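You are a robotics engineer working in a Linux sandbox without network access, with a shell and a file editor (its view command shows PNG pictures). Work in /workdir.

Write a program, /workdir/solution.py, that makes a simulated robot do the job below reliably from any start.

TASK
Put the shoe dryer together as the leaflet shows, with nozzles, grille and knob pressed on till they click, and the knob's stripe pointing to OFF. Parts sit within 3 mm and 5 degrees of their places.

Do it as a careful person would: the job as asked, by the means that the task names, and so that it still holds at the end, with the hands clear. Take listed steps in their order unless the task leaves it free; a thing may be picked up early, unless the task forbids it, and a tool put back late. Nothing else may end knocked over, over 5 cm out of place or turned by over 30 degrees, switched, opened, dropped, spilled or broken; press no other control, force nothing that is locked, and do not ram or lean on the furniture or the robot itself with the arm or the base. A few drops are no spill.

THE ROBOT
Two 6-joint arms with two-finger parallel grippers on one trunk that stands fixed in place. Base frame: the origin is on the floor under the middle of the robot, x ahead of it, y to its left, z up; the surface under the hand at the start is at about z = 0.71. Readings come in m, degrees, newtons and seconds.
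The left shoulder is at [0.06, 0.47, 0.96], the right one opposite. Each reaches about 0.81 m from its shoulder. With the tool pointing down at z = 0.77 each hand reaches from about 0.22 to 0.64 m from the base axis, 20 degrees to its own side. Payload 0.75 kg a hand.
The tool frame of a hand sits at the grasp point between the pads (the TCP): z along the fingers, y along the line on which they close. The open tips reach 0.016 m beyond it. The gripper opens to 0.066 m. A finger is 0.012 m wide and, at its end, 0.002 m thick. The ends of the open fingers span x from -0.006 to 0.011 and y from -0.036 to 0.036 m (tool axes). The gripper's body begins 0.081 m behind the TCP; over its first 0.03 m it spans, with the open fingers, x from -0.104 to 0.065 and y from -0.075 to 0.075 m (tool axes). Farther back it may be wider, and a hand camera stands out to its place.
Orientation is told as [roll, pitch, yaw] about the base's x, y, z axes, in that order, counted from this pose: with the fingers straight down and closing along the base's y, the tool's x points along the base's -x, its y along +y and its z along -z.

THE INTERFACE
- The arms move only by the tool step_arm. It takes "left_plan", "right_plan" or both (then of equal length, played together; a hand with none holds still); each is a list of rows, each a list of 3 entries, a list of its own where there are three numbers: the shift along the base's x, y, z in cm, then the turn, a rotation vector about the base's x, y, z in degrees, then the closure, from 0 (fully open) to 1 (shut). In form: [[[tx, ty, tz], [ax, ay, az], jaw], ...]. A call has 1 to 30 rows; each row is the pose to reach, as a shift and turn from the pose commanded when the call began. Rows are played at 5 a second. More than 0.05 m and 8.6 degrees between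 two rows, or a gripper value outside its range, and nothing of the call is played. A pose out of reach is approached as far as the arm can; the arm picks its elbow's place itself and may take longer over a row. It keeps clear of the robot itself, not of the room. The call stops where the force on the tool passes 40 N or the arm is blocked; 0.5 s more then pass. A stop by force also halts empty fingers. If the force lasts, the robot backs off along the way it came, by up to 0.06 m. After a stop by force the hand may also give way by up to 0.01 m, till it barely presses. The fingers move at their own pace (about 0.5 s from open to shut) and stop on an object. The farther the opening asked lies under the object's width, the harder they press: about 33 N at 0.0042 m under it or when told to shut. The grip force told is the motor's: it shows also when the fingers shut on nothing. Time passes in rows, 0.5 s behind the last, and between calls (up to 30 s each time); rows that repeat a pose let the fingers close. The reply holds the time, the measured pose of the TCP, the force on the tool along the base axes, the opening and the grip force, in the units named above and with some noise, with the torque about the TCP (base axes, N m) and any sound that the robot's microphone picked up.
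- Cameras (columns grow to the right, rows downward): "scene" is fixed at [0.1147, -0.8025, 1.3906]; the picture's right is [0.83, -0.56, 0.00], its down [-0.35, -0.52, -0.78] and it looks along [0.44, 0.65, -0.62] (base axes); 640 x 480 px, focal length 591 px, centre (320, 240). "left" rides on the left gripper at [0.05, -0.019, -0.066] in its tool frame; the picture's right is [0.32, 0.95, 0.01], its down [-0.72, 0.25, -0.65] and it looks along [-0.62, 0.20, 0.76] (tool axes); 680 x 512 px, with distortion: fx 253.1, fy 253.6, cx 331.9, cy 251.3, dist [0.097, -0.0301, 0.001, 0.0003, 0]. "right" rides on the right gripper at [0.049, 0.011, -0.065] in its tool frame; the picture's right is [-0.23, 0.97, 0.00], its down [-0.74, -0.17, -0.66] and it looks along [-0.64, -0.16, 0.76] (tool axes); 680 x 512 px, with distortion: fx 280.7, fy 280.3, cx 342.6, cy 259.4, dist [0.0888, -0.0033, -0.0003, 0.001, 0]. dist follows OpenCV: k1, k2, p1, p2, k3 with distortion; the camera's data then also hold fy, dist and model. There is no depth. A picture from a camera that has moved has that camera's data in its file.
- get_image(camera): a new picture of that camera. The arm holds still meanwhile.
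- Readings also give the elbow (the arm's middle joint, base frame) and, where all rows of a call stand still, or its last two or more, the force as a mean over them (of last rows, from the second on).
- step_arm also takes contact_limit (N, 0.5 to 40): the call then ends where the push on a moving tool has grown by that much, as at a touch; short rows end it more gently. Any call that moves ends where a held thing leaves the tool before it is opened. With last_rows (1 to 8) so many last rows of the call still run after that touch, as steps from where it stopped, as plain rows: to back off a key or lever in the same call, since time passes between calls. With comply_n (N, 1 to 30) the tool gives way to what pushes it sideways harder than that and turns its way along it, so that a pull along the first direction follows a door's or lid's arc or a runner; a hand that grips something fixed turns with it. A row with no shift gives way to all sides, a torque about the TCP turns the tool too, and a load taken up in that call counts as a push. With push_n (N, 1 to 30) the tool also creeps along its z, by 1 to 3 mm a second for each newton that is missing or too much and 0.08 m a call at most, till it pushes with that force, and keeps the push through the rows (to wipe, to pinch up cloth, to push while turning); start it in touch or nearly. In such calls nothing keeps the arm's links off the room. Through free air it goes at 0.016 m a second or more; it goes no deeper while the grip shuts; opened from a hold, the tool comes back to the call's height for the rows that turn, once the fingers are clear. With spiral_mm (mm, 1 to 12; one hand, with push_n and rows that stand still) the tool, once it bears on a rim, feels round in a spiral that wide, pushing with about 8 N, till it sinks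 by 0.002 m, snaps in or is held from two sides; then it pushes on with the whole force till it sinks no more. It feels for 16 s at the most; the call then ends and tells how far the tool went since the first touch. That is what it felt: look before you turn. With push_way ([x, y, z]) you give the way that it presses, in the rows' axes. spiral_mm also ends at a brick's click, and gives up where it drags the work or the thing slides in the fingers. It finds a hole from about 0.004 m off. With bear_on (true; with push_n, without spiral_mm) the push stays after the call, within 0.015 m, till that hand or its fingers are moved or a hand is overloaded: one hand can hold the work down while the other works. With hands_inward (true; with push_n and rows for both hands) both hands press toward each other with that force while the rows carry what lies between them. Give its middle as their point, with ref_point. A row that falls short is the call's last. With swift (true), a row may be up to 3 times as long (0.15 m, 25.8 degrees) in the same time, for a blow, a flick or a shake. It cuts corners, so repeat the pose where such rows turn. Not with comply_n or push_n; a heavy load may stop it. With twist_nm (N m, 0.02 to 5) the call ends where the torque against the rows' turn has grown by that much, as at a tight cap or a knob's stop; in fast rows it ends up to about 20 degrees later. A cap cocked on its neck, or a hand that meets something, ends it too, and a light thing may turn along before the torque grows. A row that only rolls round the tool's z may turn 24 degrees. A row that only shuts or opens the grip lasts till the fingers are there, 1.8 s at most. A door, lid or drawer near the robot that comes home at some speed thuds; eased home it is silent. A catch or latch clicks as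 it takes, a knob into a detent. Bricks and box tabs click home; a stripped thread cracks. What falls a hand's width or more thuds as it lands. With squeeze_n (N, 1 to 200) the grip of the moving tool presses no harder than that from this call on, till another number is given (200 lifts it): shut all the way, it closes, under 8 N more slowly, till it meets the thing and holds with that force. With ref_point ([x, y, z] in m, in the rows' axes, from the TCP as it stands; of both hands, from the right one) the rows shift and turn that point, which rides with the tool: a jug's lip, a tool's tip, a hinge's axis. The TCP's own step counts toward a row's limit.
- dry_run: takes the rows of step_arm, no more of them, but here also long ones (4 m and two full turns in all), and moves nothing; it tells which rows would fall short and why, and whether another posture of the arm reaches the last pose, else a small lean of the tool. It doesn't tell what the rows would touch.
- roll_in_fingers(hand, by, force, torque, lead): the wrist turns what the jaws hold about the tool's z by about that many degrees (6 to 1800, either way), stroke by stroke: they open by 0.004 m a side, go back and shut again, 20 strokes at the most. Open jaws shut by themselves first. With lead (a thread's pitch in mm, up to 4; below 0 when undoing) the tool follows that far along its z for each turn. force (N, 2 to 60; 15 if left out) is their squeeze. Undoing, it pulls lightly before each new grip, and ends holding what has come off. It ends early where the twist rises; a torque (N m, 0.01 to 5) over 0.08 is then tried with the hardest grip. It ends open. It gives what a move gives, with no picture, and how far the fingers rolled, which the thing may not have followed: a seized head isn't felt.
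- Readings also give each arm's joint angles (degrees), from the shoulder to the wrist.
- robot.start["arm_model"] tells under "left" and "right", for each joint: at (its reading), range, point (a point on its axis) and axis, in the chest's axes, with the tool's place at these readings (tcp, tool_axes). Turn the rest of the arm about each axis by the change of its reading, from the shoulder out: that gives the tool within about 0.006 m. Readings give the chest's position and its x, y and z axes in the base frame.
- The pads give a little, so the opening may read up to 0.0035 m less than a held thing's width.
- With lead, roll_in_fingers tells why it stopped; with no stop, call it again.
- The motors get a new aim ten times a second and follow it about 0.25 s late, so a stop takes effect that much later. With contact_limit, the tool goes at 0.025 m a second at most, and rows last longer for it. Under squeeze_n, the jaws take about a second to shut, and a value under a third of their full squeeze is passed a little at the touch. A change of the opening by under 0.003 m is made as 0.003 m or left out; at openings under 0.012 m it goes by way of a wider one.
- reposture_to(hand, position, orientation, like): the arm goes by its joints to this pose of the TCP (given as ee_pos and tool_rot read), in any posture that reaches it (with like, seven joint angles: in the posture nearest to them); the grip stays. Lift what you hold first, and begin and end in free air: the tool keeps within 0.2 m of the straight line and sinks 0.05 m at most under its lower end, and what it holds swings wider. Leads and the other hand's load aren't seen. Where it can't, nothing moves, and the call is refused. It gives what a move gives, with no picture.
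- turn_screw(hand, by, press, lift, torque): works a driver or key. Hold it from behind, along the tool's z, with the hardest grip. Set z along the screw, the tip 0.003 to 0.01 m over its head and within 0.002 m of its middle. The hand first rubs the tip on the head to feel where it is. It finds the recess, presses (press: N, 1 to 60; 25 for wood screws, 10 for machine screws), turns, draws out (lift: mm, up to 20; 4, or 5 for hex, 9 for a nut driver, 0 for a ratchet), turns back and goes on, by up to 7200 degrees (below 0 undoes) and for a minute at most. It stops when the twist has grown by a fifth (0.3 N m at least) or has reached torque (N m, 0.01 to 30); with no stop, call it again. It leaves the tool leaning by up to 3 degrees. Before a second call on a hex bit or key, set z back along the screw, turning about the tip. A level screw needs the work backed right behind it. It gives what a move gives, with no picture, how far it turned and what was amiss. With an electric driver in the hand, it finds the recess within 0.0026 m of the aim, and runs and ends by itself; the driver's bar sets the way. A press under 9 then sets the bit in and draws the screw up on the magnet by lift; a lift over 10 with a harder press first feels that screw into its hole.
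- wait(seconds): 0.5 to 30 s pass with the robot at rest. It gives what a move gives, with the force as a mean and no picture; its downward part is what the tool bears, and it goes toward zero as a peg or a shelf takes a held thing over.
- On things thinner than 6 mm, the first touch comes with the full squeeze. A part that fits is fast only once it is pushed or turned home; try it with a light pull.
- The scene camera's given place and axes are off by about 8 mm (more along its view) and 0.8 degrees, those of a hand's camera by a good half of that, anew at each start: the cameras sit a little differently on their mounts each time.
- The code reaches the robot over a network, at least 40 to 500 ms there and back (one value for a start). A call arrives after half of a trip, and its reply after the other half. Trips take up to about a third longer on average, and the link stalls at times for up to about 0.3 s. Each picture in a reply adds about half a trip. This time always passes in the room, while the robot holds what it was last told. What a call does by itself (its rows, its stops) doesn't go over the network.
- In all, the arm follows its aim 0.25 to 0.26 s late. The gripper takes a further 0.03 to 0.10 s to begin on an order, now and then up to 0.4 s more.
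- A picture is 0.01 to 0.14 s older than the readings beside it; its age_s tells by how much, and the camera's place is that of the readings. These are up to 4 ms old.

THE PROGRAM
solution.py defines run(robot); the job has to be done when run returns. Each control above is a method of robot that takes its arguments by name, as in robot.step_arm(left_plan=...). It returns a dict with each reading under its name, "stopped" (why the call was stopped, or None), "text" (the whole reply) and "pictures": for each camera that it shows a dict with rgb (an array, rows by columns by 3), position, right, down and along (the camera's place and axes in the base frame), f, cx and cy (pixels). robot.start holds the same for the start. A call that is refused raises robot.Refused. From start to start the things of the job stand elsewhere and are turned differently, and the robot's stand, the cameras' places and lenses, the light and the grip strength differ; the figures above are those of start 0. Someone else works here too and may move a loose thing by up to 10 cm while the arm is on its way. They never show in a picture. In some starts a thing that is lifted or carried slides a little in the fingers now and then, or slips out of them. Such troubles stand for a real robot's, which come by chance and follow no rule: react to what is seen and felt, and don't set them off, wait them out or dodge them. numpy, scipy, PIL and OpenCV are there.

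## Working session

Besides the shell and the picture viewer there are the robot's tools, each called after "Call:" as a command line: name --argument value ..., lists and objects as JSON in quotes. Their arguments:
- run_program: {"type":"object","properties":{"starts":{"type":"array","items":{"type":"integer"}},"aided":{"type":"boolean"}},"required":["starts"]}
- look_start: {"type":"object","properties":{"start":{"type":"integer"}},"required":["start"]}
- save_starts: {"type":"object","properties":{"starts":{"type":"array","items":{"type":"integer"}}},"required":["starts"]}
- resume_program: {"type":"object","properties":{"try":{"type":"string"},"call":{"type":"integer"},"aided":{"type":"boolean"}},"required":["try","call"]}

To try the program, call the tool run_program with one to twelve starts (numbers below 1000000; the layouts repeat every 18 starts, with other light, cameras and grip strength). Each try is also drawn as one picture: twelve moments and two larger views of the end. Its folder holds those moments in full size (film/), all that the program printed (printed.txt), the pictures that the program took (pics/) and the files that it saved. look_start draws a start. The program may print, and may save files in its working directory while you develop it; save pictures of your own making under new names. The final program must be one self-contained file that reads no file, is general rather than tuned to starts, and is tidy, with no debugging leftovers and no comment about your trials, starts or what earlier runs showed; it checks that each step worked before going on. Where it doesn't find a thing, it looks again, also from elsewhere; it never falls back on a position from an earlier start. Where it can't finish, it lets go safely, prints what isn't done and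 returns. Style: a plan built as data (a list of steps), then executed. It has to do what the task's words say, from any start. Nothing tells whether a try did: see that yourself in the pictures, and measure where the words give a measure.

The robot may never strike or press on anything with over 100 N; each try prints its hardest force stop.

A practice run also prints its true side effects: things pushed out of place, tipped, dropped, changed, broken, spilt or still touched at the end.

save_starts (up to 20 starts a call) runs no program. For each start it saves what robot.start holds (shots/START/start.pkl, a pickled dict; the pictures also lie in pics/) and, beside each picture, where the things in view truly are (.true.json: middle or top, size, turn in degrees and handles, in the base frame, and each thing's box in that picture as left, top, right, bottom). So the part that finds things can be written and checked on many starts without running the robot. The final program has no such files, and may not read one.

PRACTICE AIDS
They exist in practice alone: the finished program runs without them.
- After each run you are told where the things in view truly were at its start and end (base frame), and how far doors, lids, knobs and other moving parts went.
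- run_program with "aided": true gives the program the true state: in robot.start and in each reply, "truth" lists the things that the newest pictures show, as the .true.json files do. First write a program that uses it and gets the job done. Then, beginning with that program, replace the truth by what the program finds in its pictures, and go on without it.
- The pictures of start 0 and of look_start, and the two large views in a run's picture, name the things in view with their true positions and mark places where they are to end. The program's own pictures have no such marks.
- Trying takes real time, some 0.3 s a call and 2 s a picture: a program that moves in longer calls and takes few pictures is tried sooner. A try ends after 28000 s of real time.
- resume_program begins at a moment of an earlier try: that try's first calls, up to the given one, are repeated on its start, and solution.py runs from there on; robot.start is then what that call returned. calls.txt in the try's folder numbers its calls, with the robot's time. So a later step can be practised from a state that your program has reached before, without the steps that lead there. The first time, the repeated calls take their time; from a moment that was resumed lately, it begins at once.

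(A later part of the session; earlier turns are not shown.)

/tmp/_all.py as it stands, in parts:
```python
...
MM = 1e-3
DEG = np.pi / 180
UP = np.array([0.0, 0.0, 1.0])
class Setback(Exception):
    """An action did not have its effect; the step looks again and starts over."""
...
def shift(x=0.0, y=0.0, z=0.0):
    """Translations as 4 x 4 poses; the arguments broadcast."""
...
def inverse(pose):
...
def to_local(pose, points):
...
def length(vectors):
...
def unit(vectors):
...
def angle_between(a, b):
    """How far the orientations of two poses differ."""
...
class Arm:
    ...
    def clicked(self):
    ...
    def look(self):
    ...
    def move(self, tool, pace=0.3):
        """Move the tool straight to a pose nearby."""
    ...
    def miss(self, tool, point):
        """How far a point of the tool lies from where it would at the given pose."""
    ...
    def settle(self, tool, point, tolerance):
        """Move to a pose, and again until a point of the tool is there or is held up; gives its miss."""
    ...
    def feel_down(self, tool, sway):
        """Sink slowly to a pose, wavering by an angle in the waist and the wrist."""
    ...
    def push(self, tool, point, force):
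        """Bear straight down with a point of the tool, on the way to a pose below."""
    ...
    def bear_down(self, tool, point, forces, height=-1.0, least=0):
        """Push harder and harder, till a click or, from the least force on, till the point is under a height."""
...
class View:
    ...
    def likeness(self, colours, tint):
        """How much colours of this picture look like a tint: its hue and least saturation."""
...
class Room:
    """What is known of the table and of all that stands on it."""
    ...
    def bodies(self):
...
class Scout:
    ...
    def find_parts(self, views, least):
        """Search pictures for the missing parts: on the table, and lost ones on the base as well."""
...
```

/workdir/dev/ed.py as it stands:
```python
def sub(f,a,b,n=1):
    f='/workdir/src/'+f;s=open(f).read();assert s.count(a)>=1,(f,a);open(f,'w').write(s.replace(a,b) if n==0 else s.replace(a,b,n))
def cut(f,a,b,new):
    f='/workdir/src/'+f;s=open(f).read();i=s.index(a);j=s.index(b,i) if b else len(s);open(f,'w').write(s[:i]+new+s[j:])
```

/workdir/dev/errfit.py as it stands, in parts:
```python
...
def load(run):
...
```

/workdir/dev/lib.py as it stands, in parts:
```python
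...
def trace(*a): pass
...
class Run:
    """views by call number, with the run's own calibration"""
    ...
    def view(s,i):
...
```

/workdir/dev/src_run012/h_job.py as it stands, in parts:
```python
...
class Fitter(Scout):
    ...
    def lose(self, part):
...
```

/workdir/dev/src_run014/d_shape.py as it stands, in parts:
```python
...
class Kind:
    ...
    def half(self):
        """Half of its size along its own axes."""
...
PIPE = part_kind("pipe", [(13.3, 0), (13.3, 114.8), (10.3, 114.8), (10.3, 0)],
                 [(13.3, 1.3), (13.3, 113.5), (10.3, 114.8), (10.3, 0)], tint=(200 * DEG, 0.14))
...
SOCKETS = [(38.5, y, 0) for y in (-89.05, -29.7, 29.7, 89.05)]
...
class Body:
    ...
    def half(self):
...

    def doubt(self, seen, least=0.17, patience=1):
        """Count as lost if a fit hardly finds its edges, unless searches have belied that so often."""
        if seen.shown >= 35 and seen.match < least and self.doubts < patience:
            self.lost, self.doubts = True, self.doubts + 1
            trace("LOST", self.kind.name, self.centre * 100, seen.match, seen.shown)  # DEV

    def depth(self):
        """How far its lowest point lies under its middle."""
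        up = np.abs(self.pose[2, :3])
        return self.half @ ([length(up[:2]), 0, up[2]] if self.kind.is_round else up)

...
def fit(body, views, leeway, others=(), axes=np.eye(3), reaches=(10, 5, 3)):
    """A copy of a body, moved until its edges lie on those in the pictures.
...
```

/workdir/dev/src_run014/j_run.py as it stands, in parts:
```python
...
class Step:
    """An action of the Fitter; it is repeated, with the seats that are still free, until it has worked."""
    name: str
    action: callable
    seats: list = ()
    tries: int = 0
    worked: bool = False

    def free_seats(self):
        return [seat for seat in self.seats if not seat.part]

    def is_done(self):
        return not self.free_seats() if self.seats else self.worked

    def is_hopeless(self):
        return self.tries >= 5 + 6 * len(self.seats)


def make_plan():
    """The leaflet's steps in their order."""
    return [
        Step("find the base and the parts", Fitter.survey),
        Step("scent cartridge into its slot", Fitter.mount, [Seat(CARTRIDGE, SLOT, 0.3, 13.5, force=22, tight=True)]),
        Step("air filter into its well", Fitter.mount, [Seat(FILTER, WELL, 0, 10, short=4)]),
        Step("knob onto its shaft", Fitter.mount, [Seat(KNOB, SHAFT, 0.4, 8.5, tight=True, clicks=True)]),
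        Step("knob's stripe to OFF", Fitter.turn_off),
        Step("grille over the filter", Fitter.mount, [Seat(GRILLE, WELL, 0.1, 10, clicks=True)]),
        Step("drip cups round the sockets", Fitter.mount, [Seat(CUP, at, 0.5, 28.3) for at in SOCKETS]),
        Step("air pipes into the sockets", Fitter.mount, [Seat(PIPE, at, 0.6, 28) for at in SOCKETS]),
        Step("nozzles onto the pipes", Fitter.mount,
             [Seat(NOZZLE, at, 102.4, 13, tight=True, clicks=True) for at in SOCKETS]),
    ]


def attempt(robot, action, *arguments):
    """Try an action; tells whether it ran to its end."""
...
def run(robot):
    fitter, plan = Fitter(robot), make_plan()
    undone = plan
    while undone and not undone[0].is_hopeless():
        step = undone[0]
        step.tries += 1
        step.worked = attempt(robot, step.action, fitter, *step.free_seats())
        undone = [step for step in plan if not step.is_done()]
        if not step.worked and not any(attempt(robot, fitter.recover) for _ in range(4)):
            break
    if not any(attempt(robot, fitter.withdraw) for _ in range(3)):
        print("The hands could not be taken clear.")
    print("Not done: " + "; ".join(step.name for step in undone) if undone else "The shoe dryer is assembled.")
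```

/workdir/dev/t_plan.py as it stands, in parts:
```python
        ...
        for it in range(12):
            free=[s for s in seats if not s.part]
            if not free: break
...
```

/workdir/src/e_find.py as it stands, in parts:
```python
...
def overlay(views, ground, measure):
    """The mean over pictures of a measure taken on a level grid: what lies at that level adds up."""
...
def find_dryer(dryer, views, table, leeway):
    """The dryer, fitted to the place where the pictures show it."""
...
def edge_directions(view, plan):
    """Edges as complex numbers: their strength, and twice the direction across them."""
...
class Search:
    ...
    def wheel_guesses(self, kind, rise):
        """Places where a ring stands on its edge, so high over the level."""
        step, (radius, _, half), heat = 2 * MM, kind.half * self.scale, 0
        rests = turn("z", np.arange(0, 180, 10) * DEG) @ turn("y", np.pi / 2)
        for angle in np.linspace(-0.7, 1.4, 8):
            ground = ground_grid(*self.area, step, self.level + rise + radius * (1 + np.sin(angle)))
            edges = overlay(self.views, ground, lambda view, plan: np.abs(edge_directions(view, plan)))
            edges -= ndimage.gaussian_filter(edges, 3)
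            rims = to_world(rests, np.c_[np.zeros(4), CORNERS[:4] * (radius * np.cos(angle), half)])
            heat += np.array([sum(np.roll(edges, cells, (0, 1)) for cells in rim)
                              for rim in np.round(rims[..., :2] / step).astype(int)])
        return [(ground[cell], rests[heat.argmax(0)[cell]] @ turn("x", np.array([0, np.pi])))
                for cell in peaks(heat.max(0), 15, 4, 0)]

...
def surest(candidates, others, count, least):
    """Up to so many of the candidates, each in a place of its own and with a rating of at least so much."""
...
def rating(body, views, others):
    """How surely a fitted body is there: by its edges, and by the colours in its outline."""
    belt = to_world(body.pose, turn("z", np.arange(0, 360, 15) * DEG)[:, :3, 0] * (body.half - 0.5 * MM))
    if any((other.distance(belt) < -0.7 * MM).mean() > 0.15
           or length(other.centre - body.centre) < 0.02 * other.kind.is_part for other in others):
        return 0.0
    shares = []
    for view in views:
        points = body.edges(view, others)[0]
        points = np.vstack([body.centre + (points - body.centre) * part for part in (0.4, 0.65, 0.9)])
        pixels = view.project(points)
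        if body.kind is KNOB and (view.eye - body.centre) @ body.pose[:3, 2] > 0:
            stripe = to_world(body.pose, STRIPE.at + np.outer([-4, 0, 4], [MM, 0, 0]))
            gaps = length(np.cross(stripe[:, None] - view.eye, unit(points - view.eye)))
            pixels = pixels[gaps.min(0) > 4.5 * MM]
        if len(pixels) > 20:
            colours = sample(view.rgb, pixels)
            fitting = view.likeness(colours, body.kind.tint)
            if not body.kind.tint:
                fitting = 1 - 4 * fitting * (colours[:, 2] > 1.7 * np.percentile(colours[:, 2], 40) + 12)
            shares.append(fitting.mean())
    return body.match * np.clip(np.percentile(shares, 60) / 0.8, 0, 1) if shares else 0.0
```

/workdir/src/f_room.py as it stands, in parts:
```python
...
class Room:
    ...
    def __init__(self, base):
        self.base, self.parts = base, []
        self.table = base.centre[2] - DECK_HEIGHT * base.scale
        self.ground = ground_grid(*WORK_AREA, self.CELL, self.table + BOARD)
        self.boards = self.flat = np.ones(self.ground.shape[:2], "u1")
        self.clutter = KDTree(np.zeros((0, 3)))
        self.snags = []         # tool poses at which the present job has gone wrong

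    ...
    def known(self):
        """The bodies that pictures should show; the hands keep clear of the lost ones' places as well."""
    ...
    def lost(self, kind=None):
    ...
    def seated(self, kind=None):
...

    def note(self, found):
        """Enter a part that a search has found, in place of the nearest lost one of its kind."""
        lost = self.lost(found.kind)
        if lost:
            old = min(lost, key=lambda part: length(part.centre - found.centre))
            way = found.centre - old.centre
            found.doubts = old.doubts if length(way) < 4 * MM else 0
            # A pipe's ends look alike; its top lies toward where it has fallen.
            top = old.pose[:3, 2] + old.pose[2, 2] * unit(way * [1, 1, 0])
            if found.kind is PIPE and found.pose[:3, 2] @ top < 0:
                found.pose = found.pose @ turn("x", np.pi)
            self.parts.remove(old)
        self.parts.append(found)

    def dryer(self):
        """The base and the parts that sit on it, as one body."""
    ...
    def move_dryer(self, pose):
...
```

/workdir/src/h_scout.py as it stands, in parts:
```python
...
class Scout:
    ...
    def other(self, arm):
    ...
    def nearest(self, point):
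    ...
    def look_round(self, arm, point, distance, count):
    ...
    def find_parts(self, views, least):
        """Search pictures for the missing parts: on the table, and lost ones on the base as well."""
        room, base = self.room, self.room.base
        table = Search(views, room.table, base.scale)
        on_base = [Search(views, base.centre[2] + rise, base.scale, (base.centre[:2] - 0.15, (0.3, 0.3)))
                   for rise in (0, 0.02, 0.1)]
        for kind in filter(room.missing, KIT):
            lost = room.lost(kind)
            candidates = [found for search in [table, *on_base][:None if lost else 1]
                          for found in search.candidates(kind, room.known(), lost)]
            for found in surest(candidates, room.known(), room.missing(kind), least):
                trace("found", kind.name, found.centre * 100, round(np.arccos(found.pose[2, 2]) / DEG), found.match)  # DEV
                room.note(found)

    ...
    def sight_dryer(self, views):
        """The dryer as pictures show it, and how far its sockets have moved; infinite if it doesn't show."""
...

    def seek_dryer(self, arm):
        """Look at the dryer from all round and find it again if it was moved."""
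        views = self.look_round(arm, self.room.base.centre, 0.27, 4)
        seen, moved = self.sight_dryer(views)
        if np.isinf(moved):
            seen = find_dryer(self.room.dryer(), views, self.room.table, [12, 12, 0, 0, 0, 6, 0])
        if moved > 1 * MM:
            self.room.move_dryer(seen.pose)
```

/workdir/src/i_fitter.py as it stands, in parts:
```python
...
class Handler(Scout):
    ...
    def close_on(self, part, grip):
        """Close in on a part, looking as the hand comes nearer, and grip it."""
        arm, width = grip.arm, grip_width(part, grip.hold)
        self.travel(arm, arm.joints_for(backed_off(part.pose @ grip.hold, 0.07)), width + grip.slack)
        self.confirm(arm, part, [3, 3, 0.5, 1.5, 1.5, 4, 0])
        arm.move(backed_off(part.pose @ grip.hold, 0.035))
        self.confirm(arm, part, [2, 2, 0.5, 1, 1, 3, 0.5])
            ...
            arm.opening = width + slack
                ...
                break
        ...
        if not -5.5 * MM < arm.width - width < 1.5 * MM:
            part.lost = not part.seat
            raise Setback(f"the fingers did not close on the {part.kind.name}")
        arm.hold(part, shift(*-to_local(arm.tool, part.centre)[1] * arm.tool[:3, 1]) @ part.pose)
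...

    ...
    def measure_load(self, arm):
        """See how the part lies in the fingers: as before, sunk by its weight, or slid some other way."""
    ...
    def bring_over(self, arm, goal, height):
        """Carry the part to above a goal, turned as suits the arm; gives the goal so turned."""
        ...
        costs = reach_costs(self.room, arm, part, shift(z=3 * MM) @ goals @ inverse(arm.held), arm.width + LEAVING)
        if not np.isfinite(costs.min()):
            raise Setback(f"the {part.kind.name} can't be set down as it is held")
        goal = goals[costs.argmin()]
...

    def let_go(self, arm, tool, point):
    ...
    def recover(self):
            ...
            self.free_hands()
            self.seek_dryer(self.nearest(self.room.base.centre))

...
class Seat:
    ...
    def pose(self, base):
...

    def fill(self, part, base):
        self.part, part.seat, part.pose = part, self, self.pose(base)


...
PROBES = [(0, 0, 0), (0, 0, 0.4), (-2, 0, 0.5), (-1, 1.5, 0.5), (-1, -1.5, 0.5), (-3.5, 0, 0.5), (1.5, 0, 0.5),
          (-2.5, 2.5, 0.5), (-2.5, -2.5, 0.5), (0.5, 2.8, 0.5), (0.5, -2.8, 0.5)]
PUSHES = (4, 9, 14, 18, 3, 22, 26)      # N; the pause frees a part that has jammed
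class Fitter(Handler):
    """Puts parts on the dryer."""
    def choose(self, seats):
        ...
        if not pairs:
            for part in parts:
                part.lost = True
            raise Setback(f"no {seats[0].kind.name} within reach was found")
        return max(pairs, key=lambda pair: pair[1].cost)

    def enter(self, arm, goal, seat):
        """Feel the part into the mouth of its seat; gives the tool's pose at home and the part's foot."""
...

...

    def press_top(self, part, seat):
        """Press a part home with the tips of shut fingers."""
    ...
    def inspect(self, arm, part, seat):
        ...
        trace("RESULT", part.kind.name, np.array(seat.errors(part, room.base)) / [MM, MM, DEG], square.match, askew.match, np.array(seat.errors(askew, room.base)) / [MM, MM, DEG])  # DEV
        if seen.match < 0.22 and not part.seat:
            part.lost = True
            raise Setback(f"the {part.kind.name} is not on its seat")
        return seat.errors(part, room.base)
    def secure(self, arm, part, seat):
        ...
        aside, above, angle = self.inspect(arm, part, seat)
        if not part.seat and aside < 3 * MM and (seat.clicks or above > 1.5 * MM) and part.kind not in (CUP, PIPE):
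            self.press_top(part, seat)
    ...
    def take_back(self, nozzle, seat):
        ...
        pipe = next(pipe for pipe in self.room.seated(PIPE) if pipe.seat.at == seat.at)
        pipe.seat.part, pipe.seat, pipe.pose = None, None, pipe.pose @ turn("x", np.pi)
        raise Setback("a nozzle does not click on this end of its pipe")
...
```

```bash
cd /workdir && python - <<'E'
import sys; sys.path.insert(0,'dev')
from ed import *
sub('e_find.py','''so high over the level."""
''','''so high over the level."""
        def grey_edges(view, plan):
            return 3 + np.log(0.05 + np.abs(edge_directions(view, plan)) * cv2.blur(view.likeness(plan, None), (3, 3)))

''')
sub('e_find.py','''overlay(self.views, ground, lambda view, plan: np.abs(edge_directions(view, plan)))''','''np.exp(overlay(self.views, ground, grey_edges))''')
sub('e_find.py','''    return body.match * np.clip(np.percentile(shares, 60) / 0.8, 0, 1) if shares else 0.0
''','''    colouring = np.clip(np.percentile(shares or [0], 60) / 0.8, 0, 1)
    return body.match * colouring * min(1, len(shares) / 3) - 0.1 * body.doubts
''')
sub('e_find.py','''"""How surely a fitted body is there: by its edges, and by the colours in its outline."""''','''"""How surely a fitted body is there: by its edges and by the colours in its outline, in several pictures."""''')
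cut('d_shape.py','    def doubt(','    def depth','''    def lose(self):
        self.seat, self.lost, self.doubts = None, True, self.doubts + 1

    def doubt(self, seen, least=0.17, patience=1):
        """Count as lost if a fit hardly finds its edges, unless searches have belied that so often."""
        if seen.shown >= 35 and seen.match < least and self.doubts < patience:
            trace("LOST", self.kind.name, self.centre * 100, seen.match, seen.shown)  # DEV
            self.lose()

''')
sub('f_room.py','''        self.snags = []  ''','''        self.gone = []          # parts as they were thought to lie before they were found anew
        self.snags = []  ''')
sub('f_room.py','''    def note(self, found):''','''    def doubts_about(self, found):
        """How often a part of this kind has been missed in this place."""
        return max((old.doubts for old in self.gone + self.lost()
                    if old.kind is found.kind and length(old.centre - found.centre) < 5 * MM), default=0)

    def note(self, found):''')
cut('f_room.py','''            way = found.centre - old.centre''','''            if found.kind is PIPE''','''            # A pipe's ends look alike; its top lies toward where it has fallen.
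            top = old.pose[:3, 2] + old.pose[2, 2] * unit((found.centre - old.centre) * [1, 1, 0])
''')
sub('f_room.py','''            self.parts.remove(old)
''','''            self.parts.remove(old)
            self.gone.append(old)
''')
sub('h_scout.py','''            for found in surest(''','''            for found, _ in candidates:
                found.doubts = room.doubts_about(found)
            for found in surest(''')
cut('h_scout.py','    def seek_dryer',None,'''    def check_dryer(self, arm=None):
        """Look at the dryer from all round: find it again if it was moved, and see that its parts are on it."""
        room = self.room
        views = self.look_round(arm or self.nearest(room.base.centre), room.base.centre, 0.27, 4)
        seen, moved = self.sight_dryer(views)
        if np.isinf(moved):
            seen = find_dryer(room.dryer(), views, room.table, [12, 12, 0, 0, 0, 6, 0])
        if moved > 1 * MM:
            room.move_dryer(seen.pose)
        trace("review", np.array([fit(part, views, [1, 1, 1, 1, 1, 2, 0], room.known()).match for part in room.seated()]))  # DEV
        for part in room.seated():
            part.doubt(fit(part, views, [1, 1, 1, 1, 1, 2, 0], room.known()), 0.12)


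''')
sub('i_fitter.py','self.seek_dryer(self.nearest(self.room.base.centre))','self.check_dryer()')
sub('i_fitter.py','seek_dryer','check_dryer',0)
sub('i_fitter.py','''            part.lost = not part.seat
''','''            if not part.seat:
                part.lose()
''')
sub('i_fitter.py','''            for part in parts:
                part.lost = True
''','''            for part in parts:
                part.lose()
''')
sub('i_fitter.py','''        if seen.match < 0.22 and not part.seat:
            part.lost = True
''','''        if seen.match < (0.1 if part.seat else 0.22):
            part.lose()
''')
sub('i_fitter.py','''        pipe.seat.part, pipe.seat, pipe.pose = None, None, pipe.pose''','''        pipe.seat, pipe.pose = None, pipe.pose''')
sub('i_fitter.py','''    def fill(self, part, base):''','''    def is_filled(self):
        return self.part is not None and self.part.seat is self

    def fill(self, part, base):''')
sub('j_run.py','if not seat.part]','if not seat.is_filled()]')
sub('j_run.py','''clicks=True) for at in SOCKETS]),
''','''clicks=True) for at in SOCKETS]),
        Step("look the dryer over", Fitter.check_dryer),
''')
sub('j_run.py','''    worked: bool = False
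''','''    setbacks: int = 0       # since it last worked
''')
sub('j_run.py','if self.seats else self.worked','if self.seats else self.tries and not self.setbacks')
sub('j_run.py','return self.tries >= 5 + 6 * len(self.seats)','return self.setbacks >= 9 or self.tries >= 6 + 6 * len(self.seats)')
cut('j_run.py','        step.tries += 1','    if not any(attempt(robot, fitter.withdraw)','''        worked = attempt(robot, step.action, fitter, *step.free_seats())
        step.tries, step.setbacks = step.tries + 1, 0 if worked else step.setbacks + 1
        if not worked and not any(attempt(robot, fitter.recover) for _ in range(4)):
            break
        undone = [step for step in plan if not step.is_done()]
''')
# --- inserting
cut('i_fitter.py','    def enter(','    def press_top','''    def line_up(self, arm, goal):
        """Measure the part in the fingers; gives the tool's pose that puts it at a goal, and the part's foot."""
        self.measure_load(arm)
        home = goal @ inverse(arm.held)
        return home, to_local(home, goal[:3, 3] - UP * arm.load.half[2])

    def enter(self, arm, goal, seat):
        """Feel the part into the mouth of its seat; gives the tool's pose at home and the part's foot."""
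        entry = seat.entry * MM * self.room.base.scale
        outward = unit((goal[:3, 3] - arm.shoulder) * [1, 1, 0]) * MM
        for out, aside, sway in PROBES:
            arm.move(shift(z=entry + 13 * MM) @ goal @ inverse(arm.held), 0.2)
            home, foot = self.line_up(arm, goal)
            tried = shift(*out * outward + aside * np.cross(UP, outward)) @ home
            arm.settle(shift(z=entry + 3.5 * MM) @ tried, foot, 1 * MM)
            arm.feel_down(shift(z=entry - 3.5 * MM) @ tried, sway * DEG)
            trace("dip", sway, arm.miss(home, foot) / MM - UP * entry / MM)  # DEV
            if arm.miss(home, foot)[2] > entry - 4 * MM:
                arm.bear_down(tried, foot, (2, 6, 11) if seat.tight and sway else (2, 6), entry - 4 * MM)
            if arm.miss(home, foot)[2] < entry - 4 * MM or arm.clicked():
                return tried, foot
        raise Setback(f"the {arm.load.kind.name} does not find its seat")

    def drive_home(self, arm, goal, seat):
        """Enter the seat and push the part home; if it sticks, see whether it has cocked, and right it."""
        home, foot = self.enter(arm, goal, seat)
        if arm.miss(home, foot)[2] > 12 * MM:
            arm.move(shift(z=3 * MM) @ home, 0.12)
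        enough = (-6 if seat.clicks else seat.short + 1.5) * MM
        for _ in range(3):
            arm.bear_down(home, foot, PUSHES, enough, seat.force)
            if arm.clicked() or arm.miss(home, foot)[2] < enough:
                break
            arm.push(home, foot, 0)
            home, foot = self.line_up(arm, goal)
            trace("STUCK", arm.miss(home, foot) / MM, angle_between(home, arm.tool) / DEG)  # DEV
            arm.push(home, foot, 0)
        self.let_go(arm, home, foot)

    def insert(self, arm, seat):
        """Put the part that an arm holds on its seat."""
        def hover():
            goal = shift(z=seat.short * MM) @ seat.pose(self.room.base)
            return shift(z=-seat.short * MM) @ self.bring_over(arm, goal, (seat.entry + 15) * MM)

        part, goal = arm.load, hover()
        if self.sight_dryer([arm.look()])[1] > 2 * MM:
            self.check_dryer(self.other(arm))
            goal = hover()
        arm.heard = ""
        try:
            self.drive_home(arm, goal, seat)
        finally:
            if arm.clicked():
                seat.fill(part, self.room.base)

''')
sub('i_fitter.py','if not part.seat and aside < 3 * MM and','if not part.seat and aside < 5 * MM and')
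E
grep -h -B1 "push 0" runs/01[46]_*/log.txt | grep -E "push (22|26)" | grep -v snap | awk '{print $0}' | head -30; sed -n '/def free_hands/,/def recover/p' src/i_fitter.py
```

```text
98 push 22 [ 0.25 -0.13 -0.61] [-2.9, -2.3, 23.3] 
99 push 22 [-0.36 -0.14 -1.10] [-4.0, -3.1, 20.7] 
102 push 22 [-0.44 -0.07  0.09] [5.0, 8.8, 31.2] 
103 push 22 [-0.10 -0.07  0.26] [-1.9, -1.5, 21.0] 
100 push 22 [ 0.14  0.27 -2.55] [1.0, 1.8, 23.9] 
100 push 22 [-0.14 -0.72 -1.07] [-3.2, -3.4, 24.3] 
99 push 22 [-0.17 -1.07 -0.69] [-3.1, -4.7, 27.0] 
99 push 22 [ 0.07 -1.10 -0.54] [2.0, -1.0, 27.0] 
103 push 22 [ 0.01 -0.14 -0.84] [3.2, 0.6, 26.4] 
100 push 22 [-0.20 -0.51 -0.59] [-0.7, -3.0, 29.7] 
101 push 22 [-0.08 -0.05 -0.61] [-0.9, -0.1, 23.1] 
103 push 22 [-0.08 -0.43 -0.13] [0.5, 0.4, 22.1] 
121 push 22 [-0.03 -0.58 -1.43] [2.7, -0.3, 25.5] 
101 push 22 [-0.45 -0.08 -1.50] [4.1, 3.6, 26.9] 
964 push 26 [-0.14  1.17 -0.68] [5.6, -0.1, 30.5] 
120 push 22 [-0.41 -0.14 -1.09] [6.7, 6.8, 25.3] 
102 push 22 [-0.08  1.24 -0.84] [-5.3, -3.1, 25.8] 
791 push 26 [ 1.29 -1.39  5.30] [-1.7, 1.9, 31.6] 
105 push 22 [ 0.07 -0.31 -1.00] [0.6, 1.7, 21.6] 
124 push 22 [0.77 0.01 0.59] [-4.8, -4.7, 28.5] 
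115 push 22 [-0.50  0.24 -2.47] [-3.7, -3.9, 21.5] 
100 push 22 [ 0.43 -0.68 -1.02] [-5.7, -4.7, 23.5] 
103 push 22 [-0.17  0.09 -0.83] [0.2, 1.2, 22.2] 
    def free_hands(self):
        """Lift the hands straight out of the work, and stand what they hold on the table."""
        for arm in self.arms if self.room else ():
            if arm.load and (arm.load.seat or arm.dropped_load()):
                arm.load.lost, arm.load = not arm.load.seat, None
            if arm.tool[2, 3] < self.room.table + 0.25:
                if not arm.load:
                    arm.work_fingers(arm.width + LEAVING)
                rises = np.linspace(max(0.05, self.room.table + 0.17 - arm.tool[2, 3]), 0, 8)
                tools = shift(z=rises) @ arm.tool
                arm.move(tools[np.argmax(arm.leeway(arm.joints_for(tools)) > -5 * DEG)])
        for arm in self.arms:
            if arm.load:
                self.measure_load(arm)
                self.set_down(arm, Planner(self.room, self.arms, arm.load).nearest_rest(arm))

    def recover(self):
```

```bash
cd /workdir && python - <<'E'
import sys; sys.path.insert(0,'dev')
from ed import *
sub('i_fitter.py','''        if not np.isfinite(costs.min()):
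            raise Setback(f"the {part.kind.name} can't be set''','''        if not np.isfinite(costs.min()) and goal is not arm.taken_from:
            raise Setback(f"the {part.kind.name} can't be set''')
E
sed -i 's/if not s.part\]/if not s.is_filled()]/' dev/t_plan.py
cat > dev/t_find2.py <<'E'
from lib import *
import lib
for run in sys.argv[1:]:
    run=os.path.basename(run);r=Run(run);V=[r.view(i) for i in r.pics[:32]];L=[]
    lib.trace=lambda *a: L.append(a)
    F=Fitter.__new__(Fitter);F.arms,F.room=list(r.arms.values()),Room(r.base);F.find_parts(V,.27)
    d=[min([length(p.centre-b.centre) for p in F.room.parts if p.kind is b.kind] or [1]) for b in r.bodies[1:]]
    last={a[1]:a[2] for a in L if a[0]=='rated'}
    print(run,len(F.room.parts),'%.1f'%(max(d)/MM),' '.join('%s %.2f/%.2f'%(k[:4],v[0],v[1] if len(v)>1 else 0) for k,v in last.items()))
E
export OMP_NUM_THREADS=1; (python dev/t_find2.py runs/014_* > /tmp/a.txt 2>&1 &  python dev/t_find2.py runs/016_* > /tmp/b.txt 2>&1; wait); cat /tmp/a.txt /tmp/b.txt; python dev/t_lost.py | grep found; bash dev/build.sh
```

```text
014_start101 16 0.0 pipe 0.50/0.00 nozz 0.63/0.30 filt 0.65/0.00 cart 0.70/0.00 gril 0.76/0.36 drip 0.57/0.05 knob 0.60/0.59
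014_start102 16 0.0 pipe 0.57/0.00 nozz 0.66/0.31 filt 0.78/0.00 cart 0.71/0.04 gril 0.81/0.50 drip 0.68/0.37 knob 0.65/0.32
014_start103 16 0.0 pipe 0.57/0.00 nozz 0.65/0.22 filt 0.69/0.00 cart 0.75/0.00 gril 0.74/0.44 drip 0.64/0.17 knob 0.62/0.61
014_start22 16 0.0 pipe 0.65/0.00 nozz 0.46/0.31 filt 0.65/0.00 cart 0.47/0.00 gril 0.78/0.43 drip 0.49/0.17 knob 0.52/0.52
014_start25 16 0.0 pipe 0.43/0.00 nozz 0.65/0.24 filt 0.69/0.00 cart 0.56/0.00 gril 0.82/0.51 drip 0.64/0.21 knob 0.71/0.71
014_start30 16 0.0 pipe 0.52/0.00 nozz 0.57/0.19 filt 0.76/0.00 cart 0.67/0.19 gril 0.79/0.51 drip 0.70/0.21 knob 0.68/0.68
014_start36 16 0.0 pipe 0.61/0.00 nozz 0.59/0.00 filt 0.68/0.00 cart 0.67/0.03 gril 0.76/0.60 drip 0.64/0.30 knob 0.64/0.62
014_start38 16 0.0 pipe 0.61/0.00 nozz 0.59/0.00 filt 0.67/0.00 cart 0.72/0.00 gril 0.72/0.45 drip 0.57/0.13 knob 0.76/0.76
014_start40 16 0.0 pipe 0.66/0.25 nozz 0.55/0.29 filt 0.68/0.00 cart 0.58/0.19 gril 0.81/0.46 drip 0.59/0.23 knob 0.62/0.62
014_start46 16 0.0 pipe 0.67/0.00 nozz 0.68/0.27 filt 0.74/0.00 cart 0.70/0.13 gril 0.82/0.60 drip 0.71/0.19 knob 0.69/0.69
014_start50 16 0.0 pipe 0.55/0.00 nozz 0.64/0.19 filt 0.67/0.00 cart 0.63/0.00 gril 0.81/0.46 drip 0.64/0.27 knob 0.66/0.66
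014_start53 16 0.0 pipe 0.62/0.00 nozz 0.62/0.26 filt 0.68/0.00 cart 0.77/0.00 gril 0.80/0.60 drip 0.72/0.21 knob 0.61/0.61
016_start40 16 0.0 pipe 0.65/0.00 nozz 0.55/0.27 filt 0.68/0.00 cart 0.59/0.19 gril 0.82/0.47 drip 0.60/0.14 knob 0.64/0.62
016_start46 16 0.0 pipe 0.67/0.00 nozz 0.66/0.28 filt 0.74/0.00 cart 0.72/0.16 gril 0.82/0.59 drip 0.70/0.26 knob 0.68/0.68
016_start55 16 0.0 pipe 0.55/0.00 nozz 0.68/0.25 filt 0.67/0.00 cart 0.70/0.00 gril 0.80/0.48 drip 0.66/0.25 knob 0.71/0.70
016_start56 16 0.0 pipe 0.58/0.00 nozz 0.64/0.00 filt 0.68/0.00 cart 0.71/0.00 gril 0.78/0.46 drip 0.59/0.16 knob 0.75/0.75
016_start57 16 0.0 pipe 0.56/0.00 nozz 0.67/0.28 filt 0.75/0.00 cart 0.76/0.00 gril 0.83/0.56 drip 0.58/0.31 knob 0.63/0.62
016_start59 16 0.0 pipe 0.58/0.00 nozz 0.61/0.25 filt 0.66/0.00 cart 0.74/0.00 gril 0.79/0.46 drip 0.66/0.24 knob 0.66/0.65
016_start60 16 0.0 pipe 0.57/0.00 nozz 0.60/0.00 filt 0.66/0.00 cart 0.69/0.00 gril 0.73/0.53 drip 0.59/0.11 knob 0.63/0.29
016_start61 16 0.0 pipe 0.66/0.00 nozz 0.68/0.29 filt 0.72/0.00 cart 0.61/0.00 gril 0.81/0.49 drip 0.67/0.22 knob 0.69/0.43
016_start62 16 0.0 pipe 0.63/0.19 nozz 0.63/0.25 filt 0.73/0.00 cart 0.73/0.00 gril 0.79/0.62 drip 0.68/0.15 knob 0.67/0.67
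016_start63 16 0.0 pipe 0.56/0.00 nozz 0.69/0.20 filt 0.71/0.00 cart 0.74/0.00 gril 0.81/0.47 drip 0.70/0.33 knob 0.67/0.67
   found drip cup [43.79 -9.99 73.31] 90 0.5822531548237148
   found drip cup [32.25 -2.89 73.28] 90 0.5835500847559405
   found drip cup [ 62.09 -13.42  79.51] 90 0.6920544634673568
   found knob [ 42.30 -13.50  76.89] 1 0.712483277604869
2080 solution.py
```

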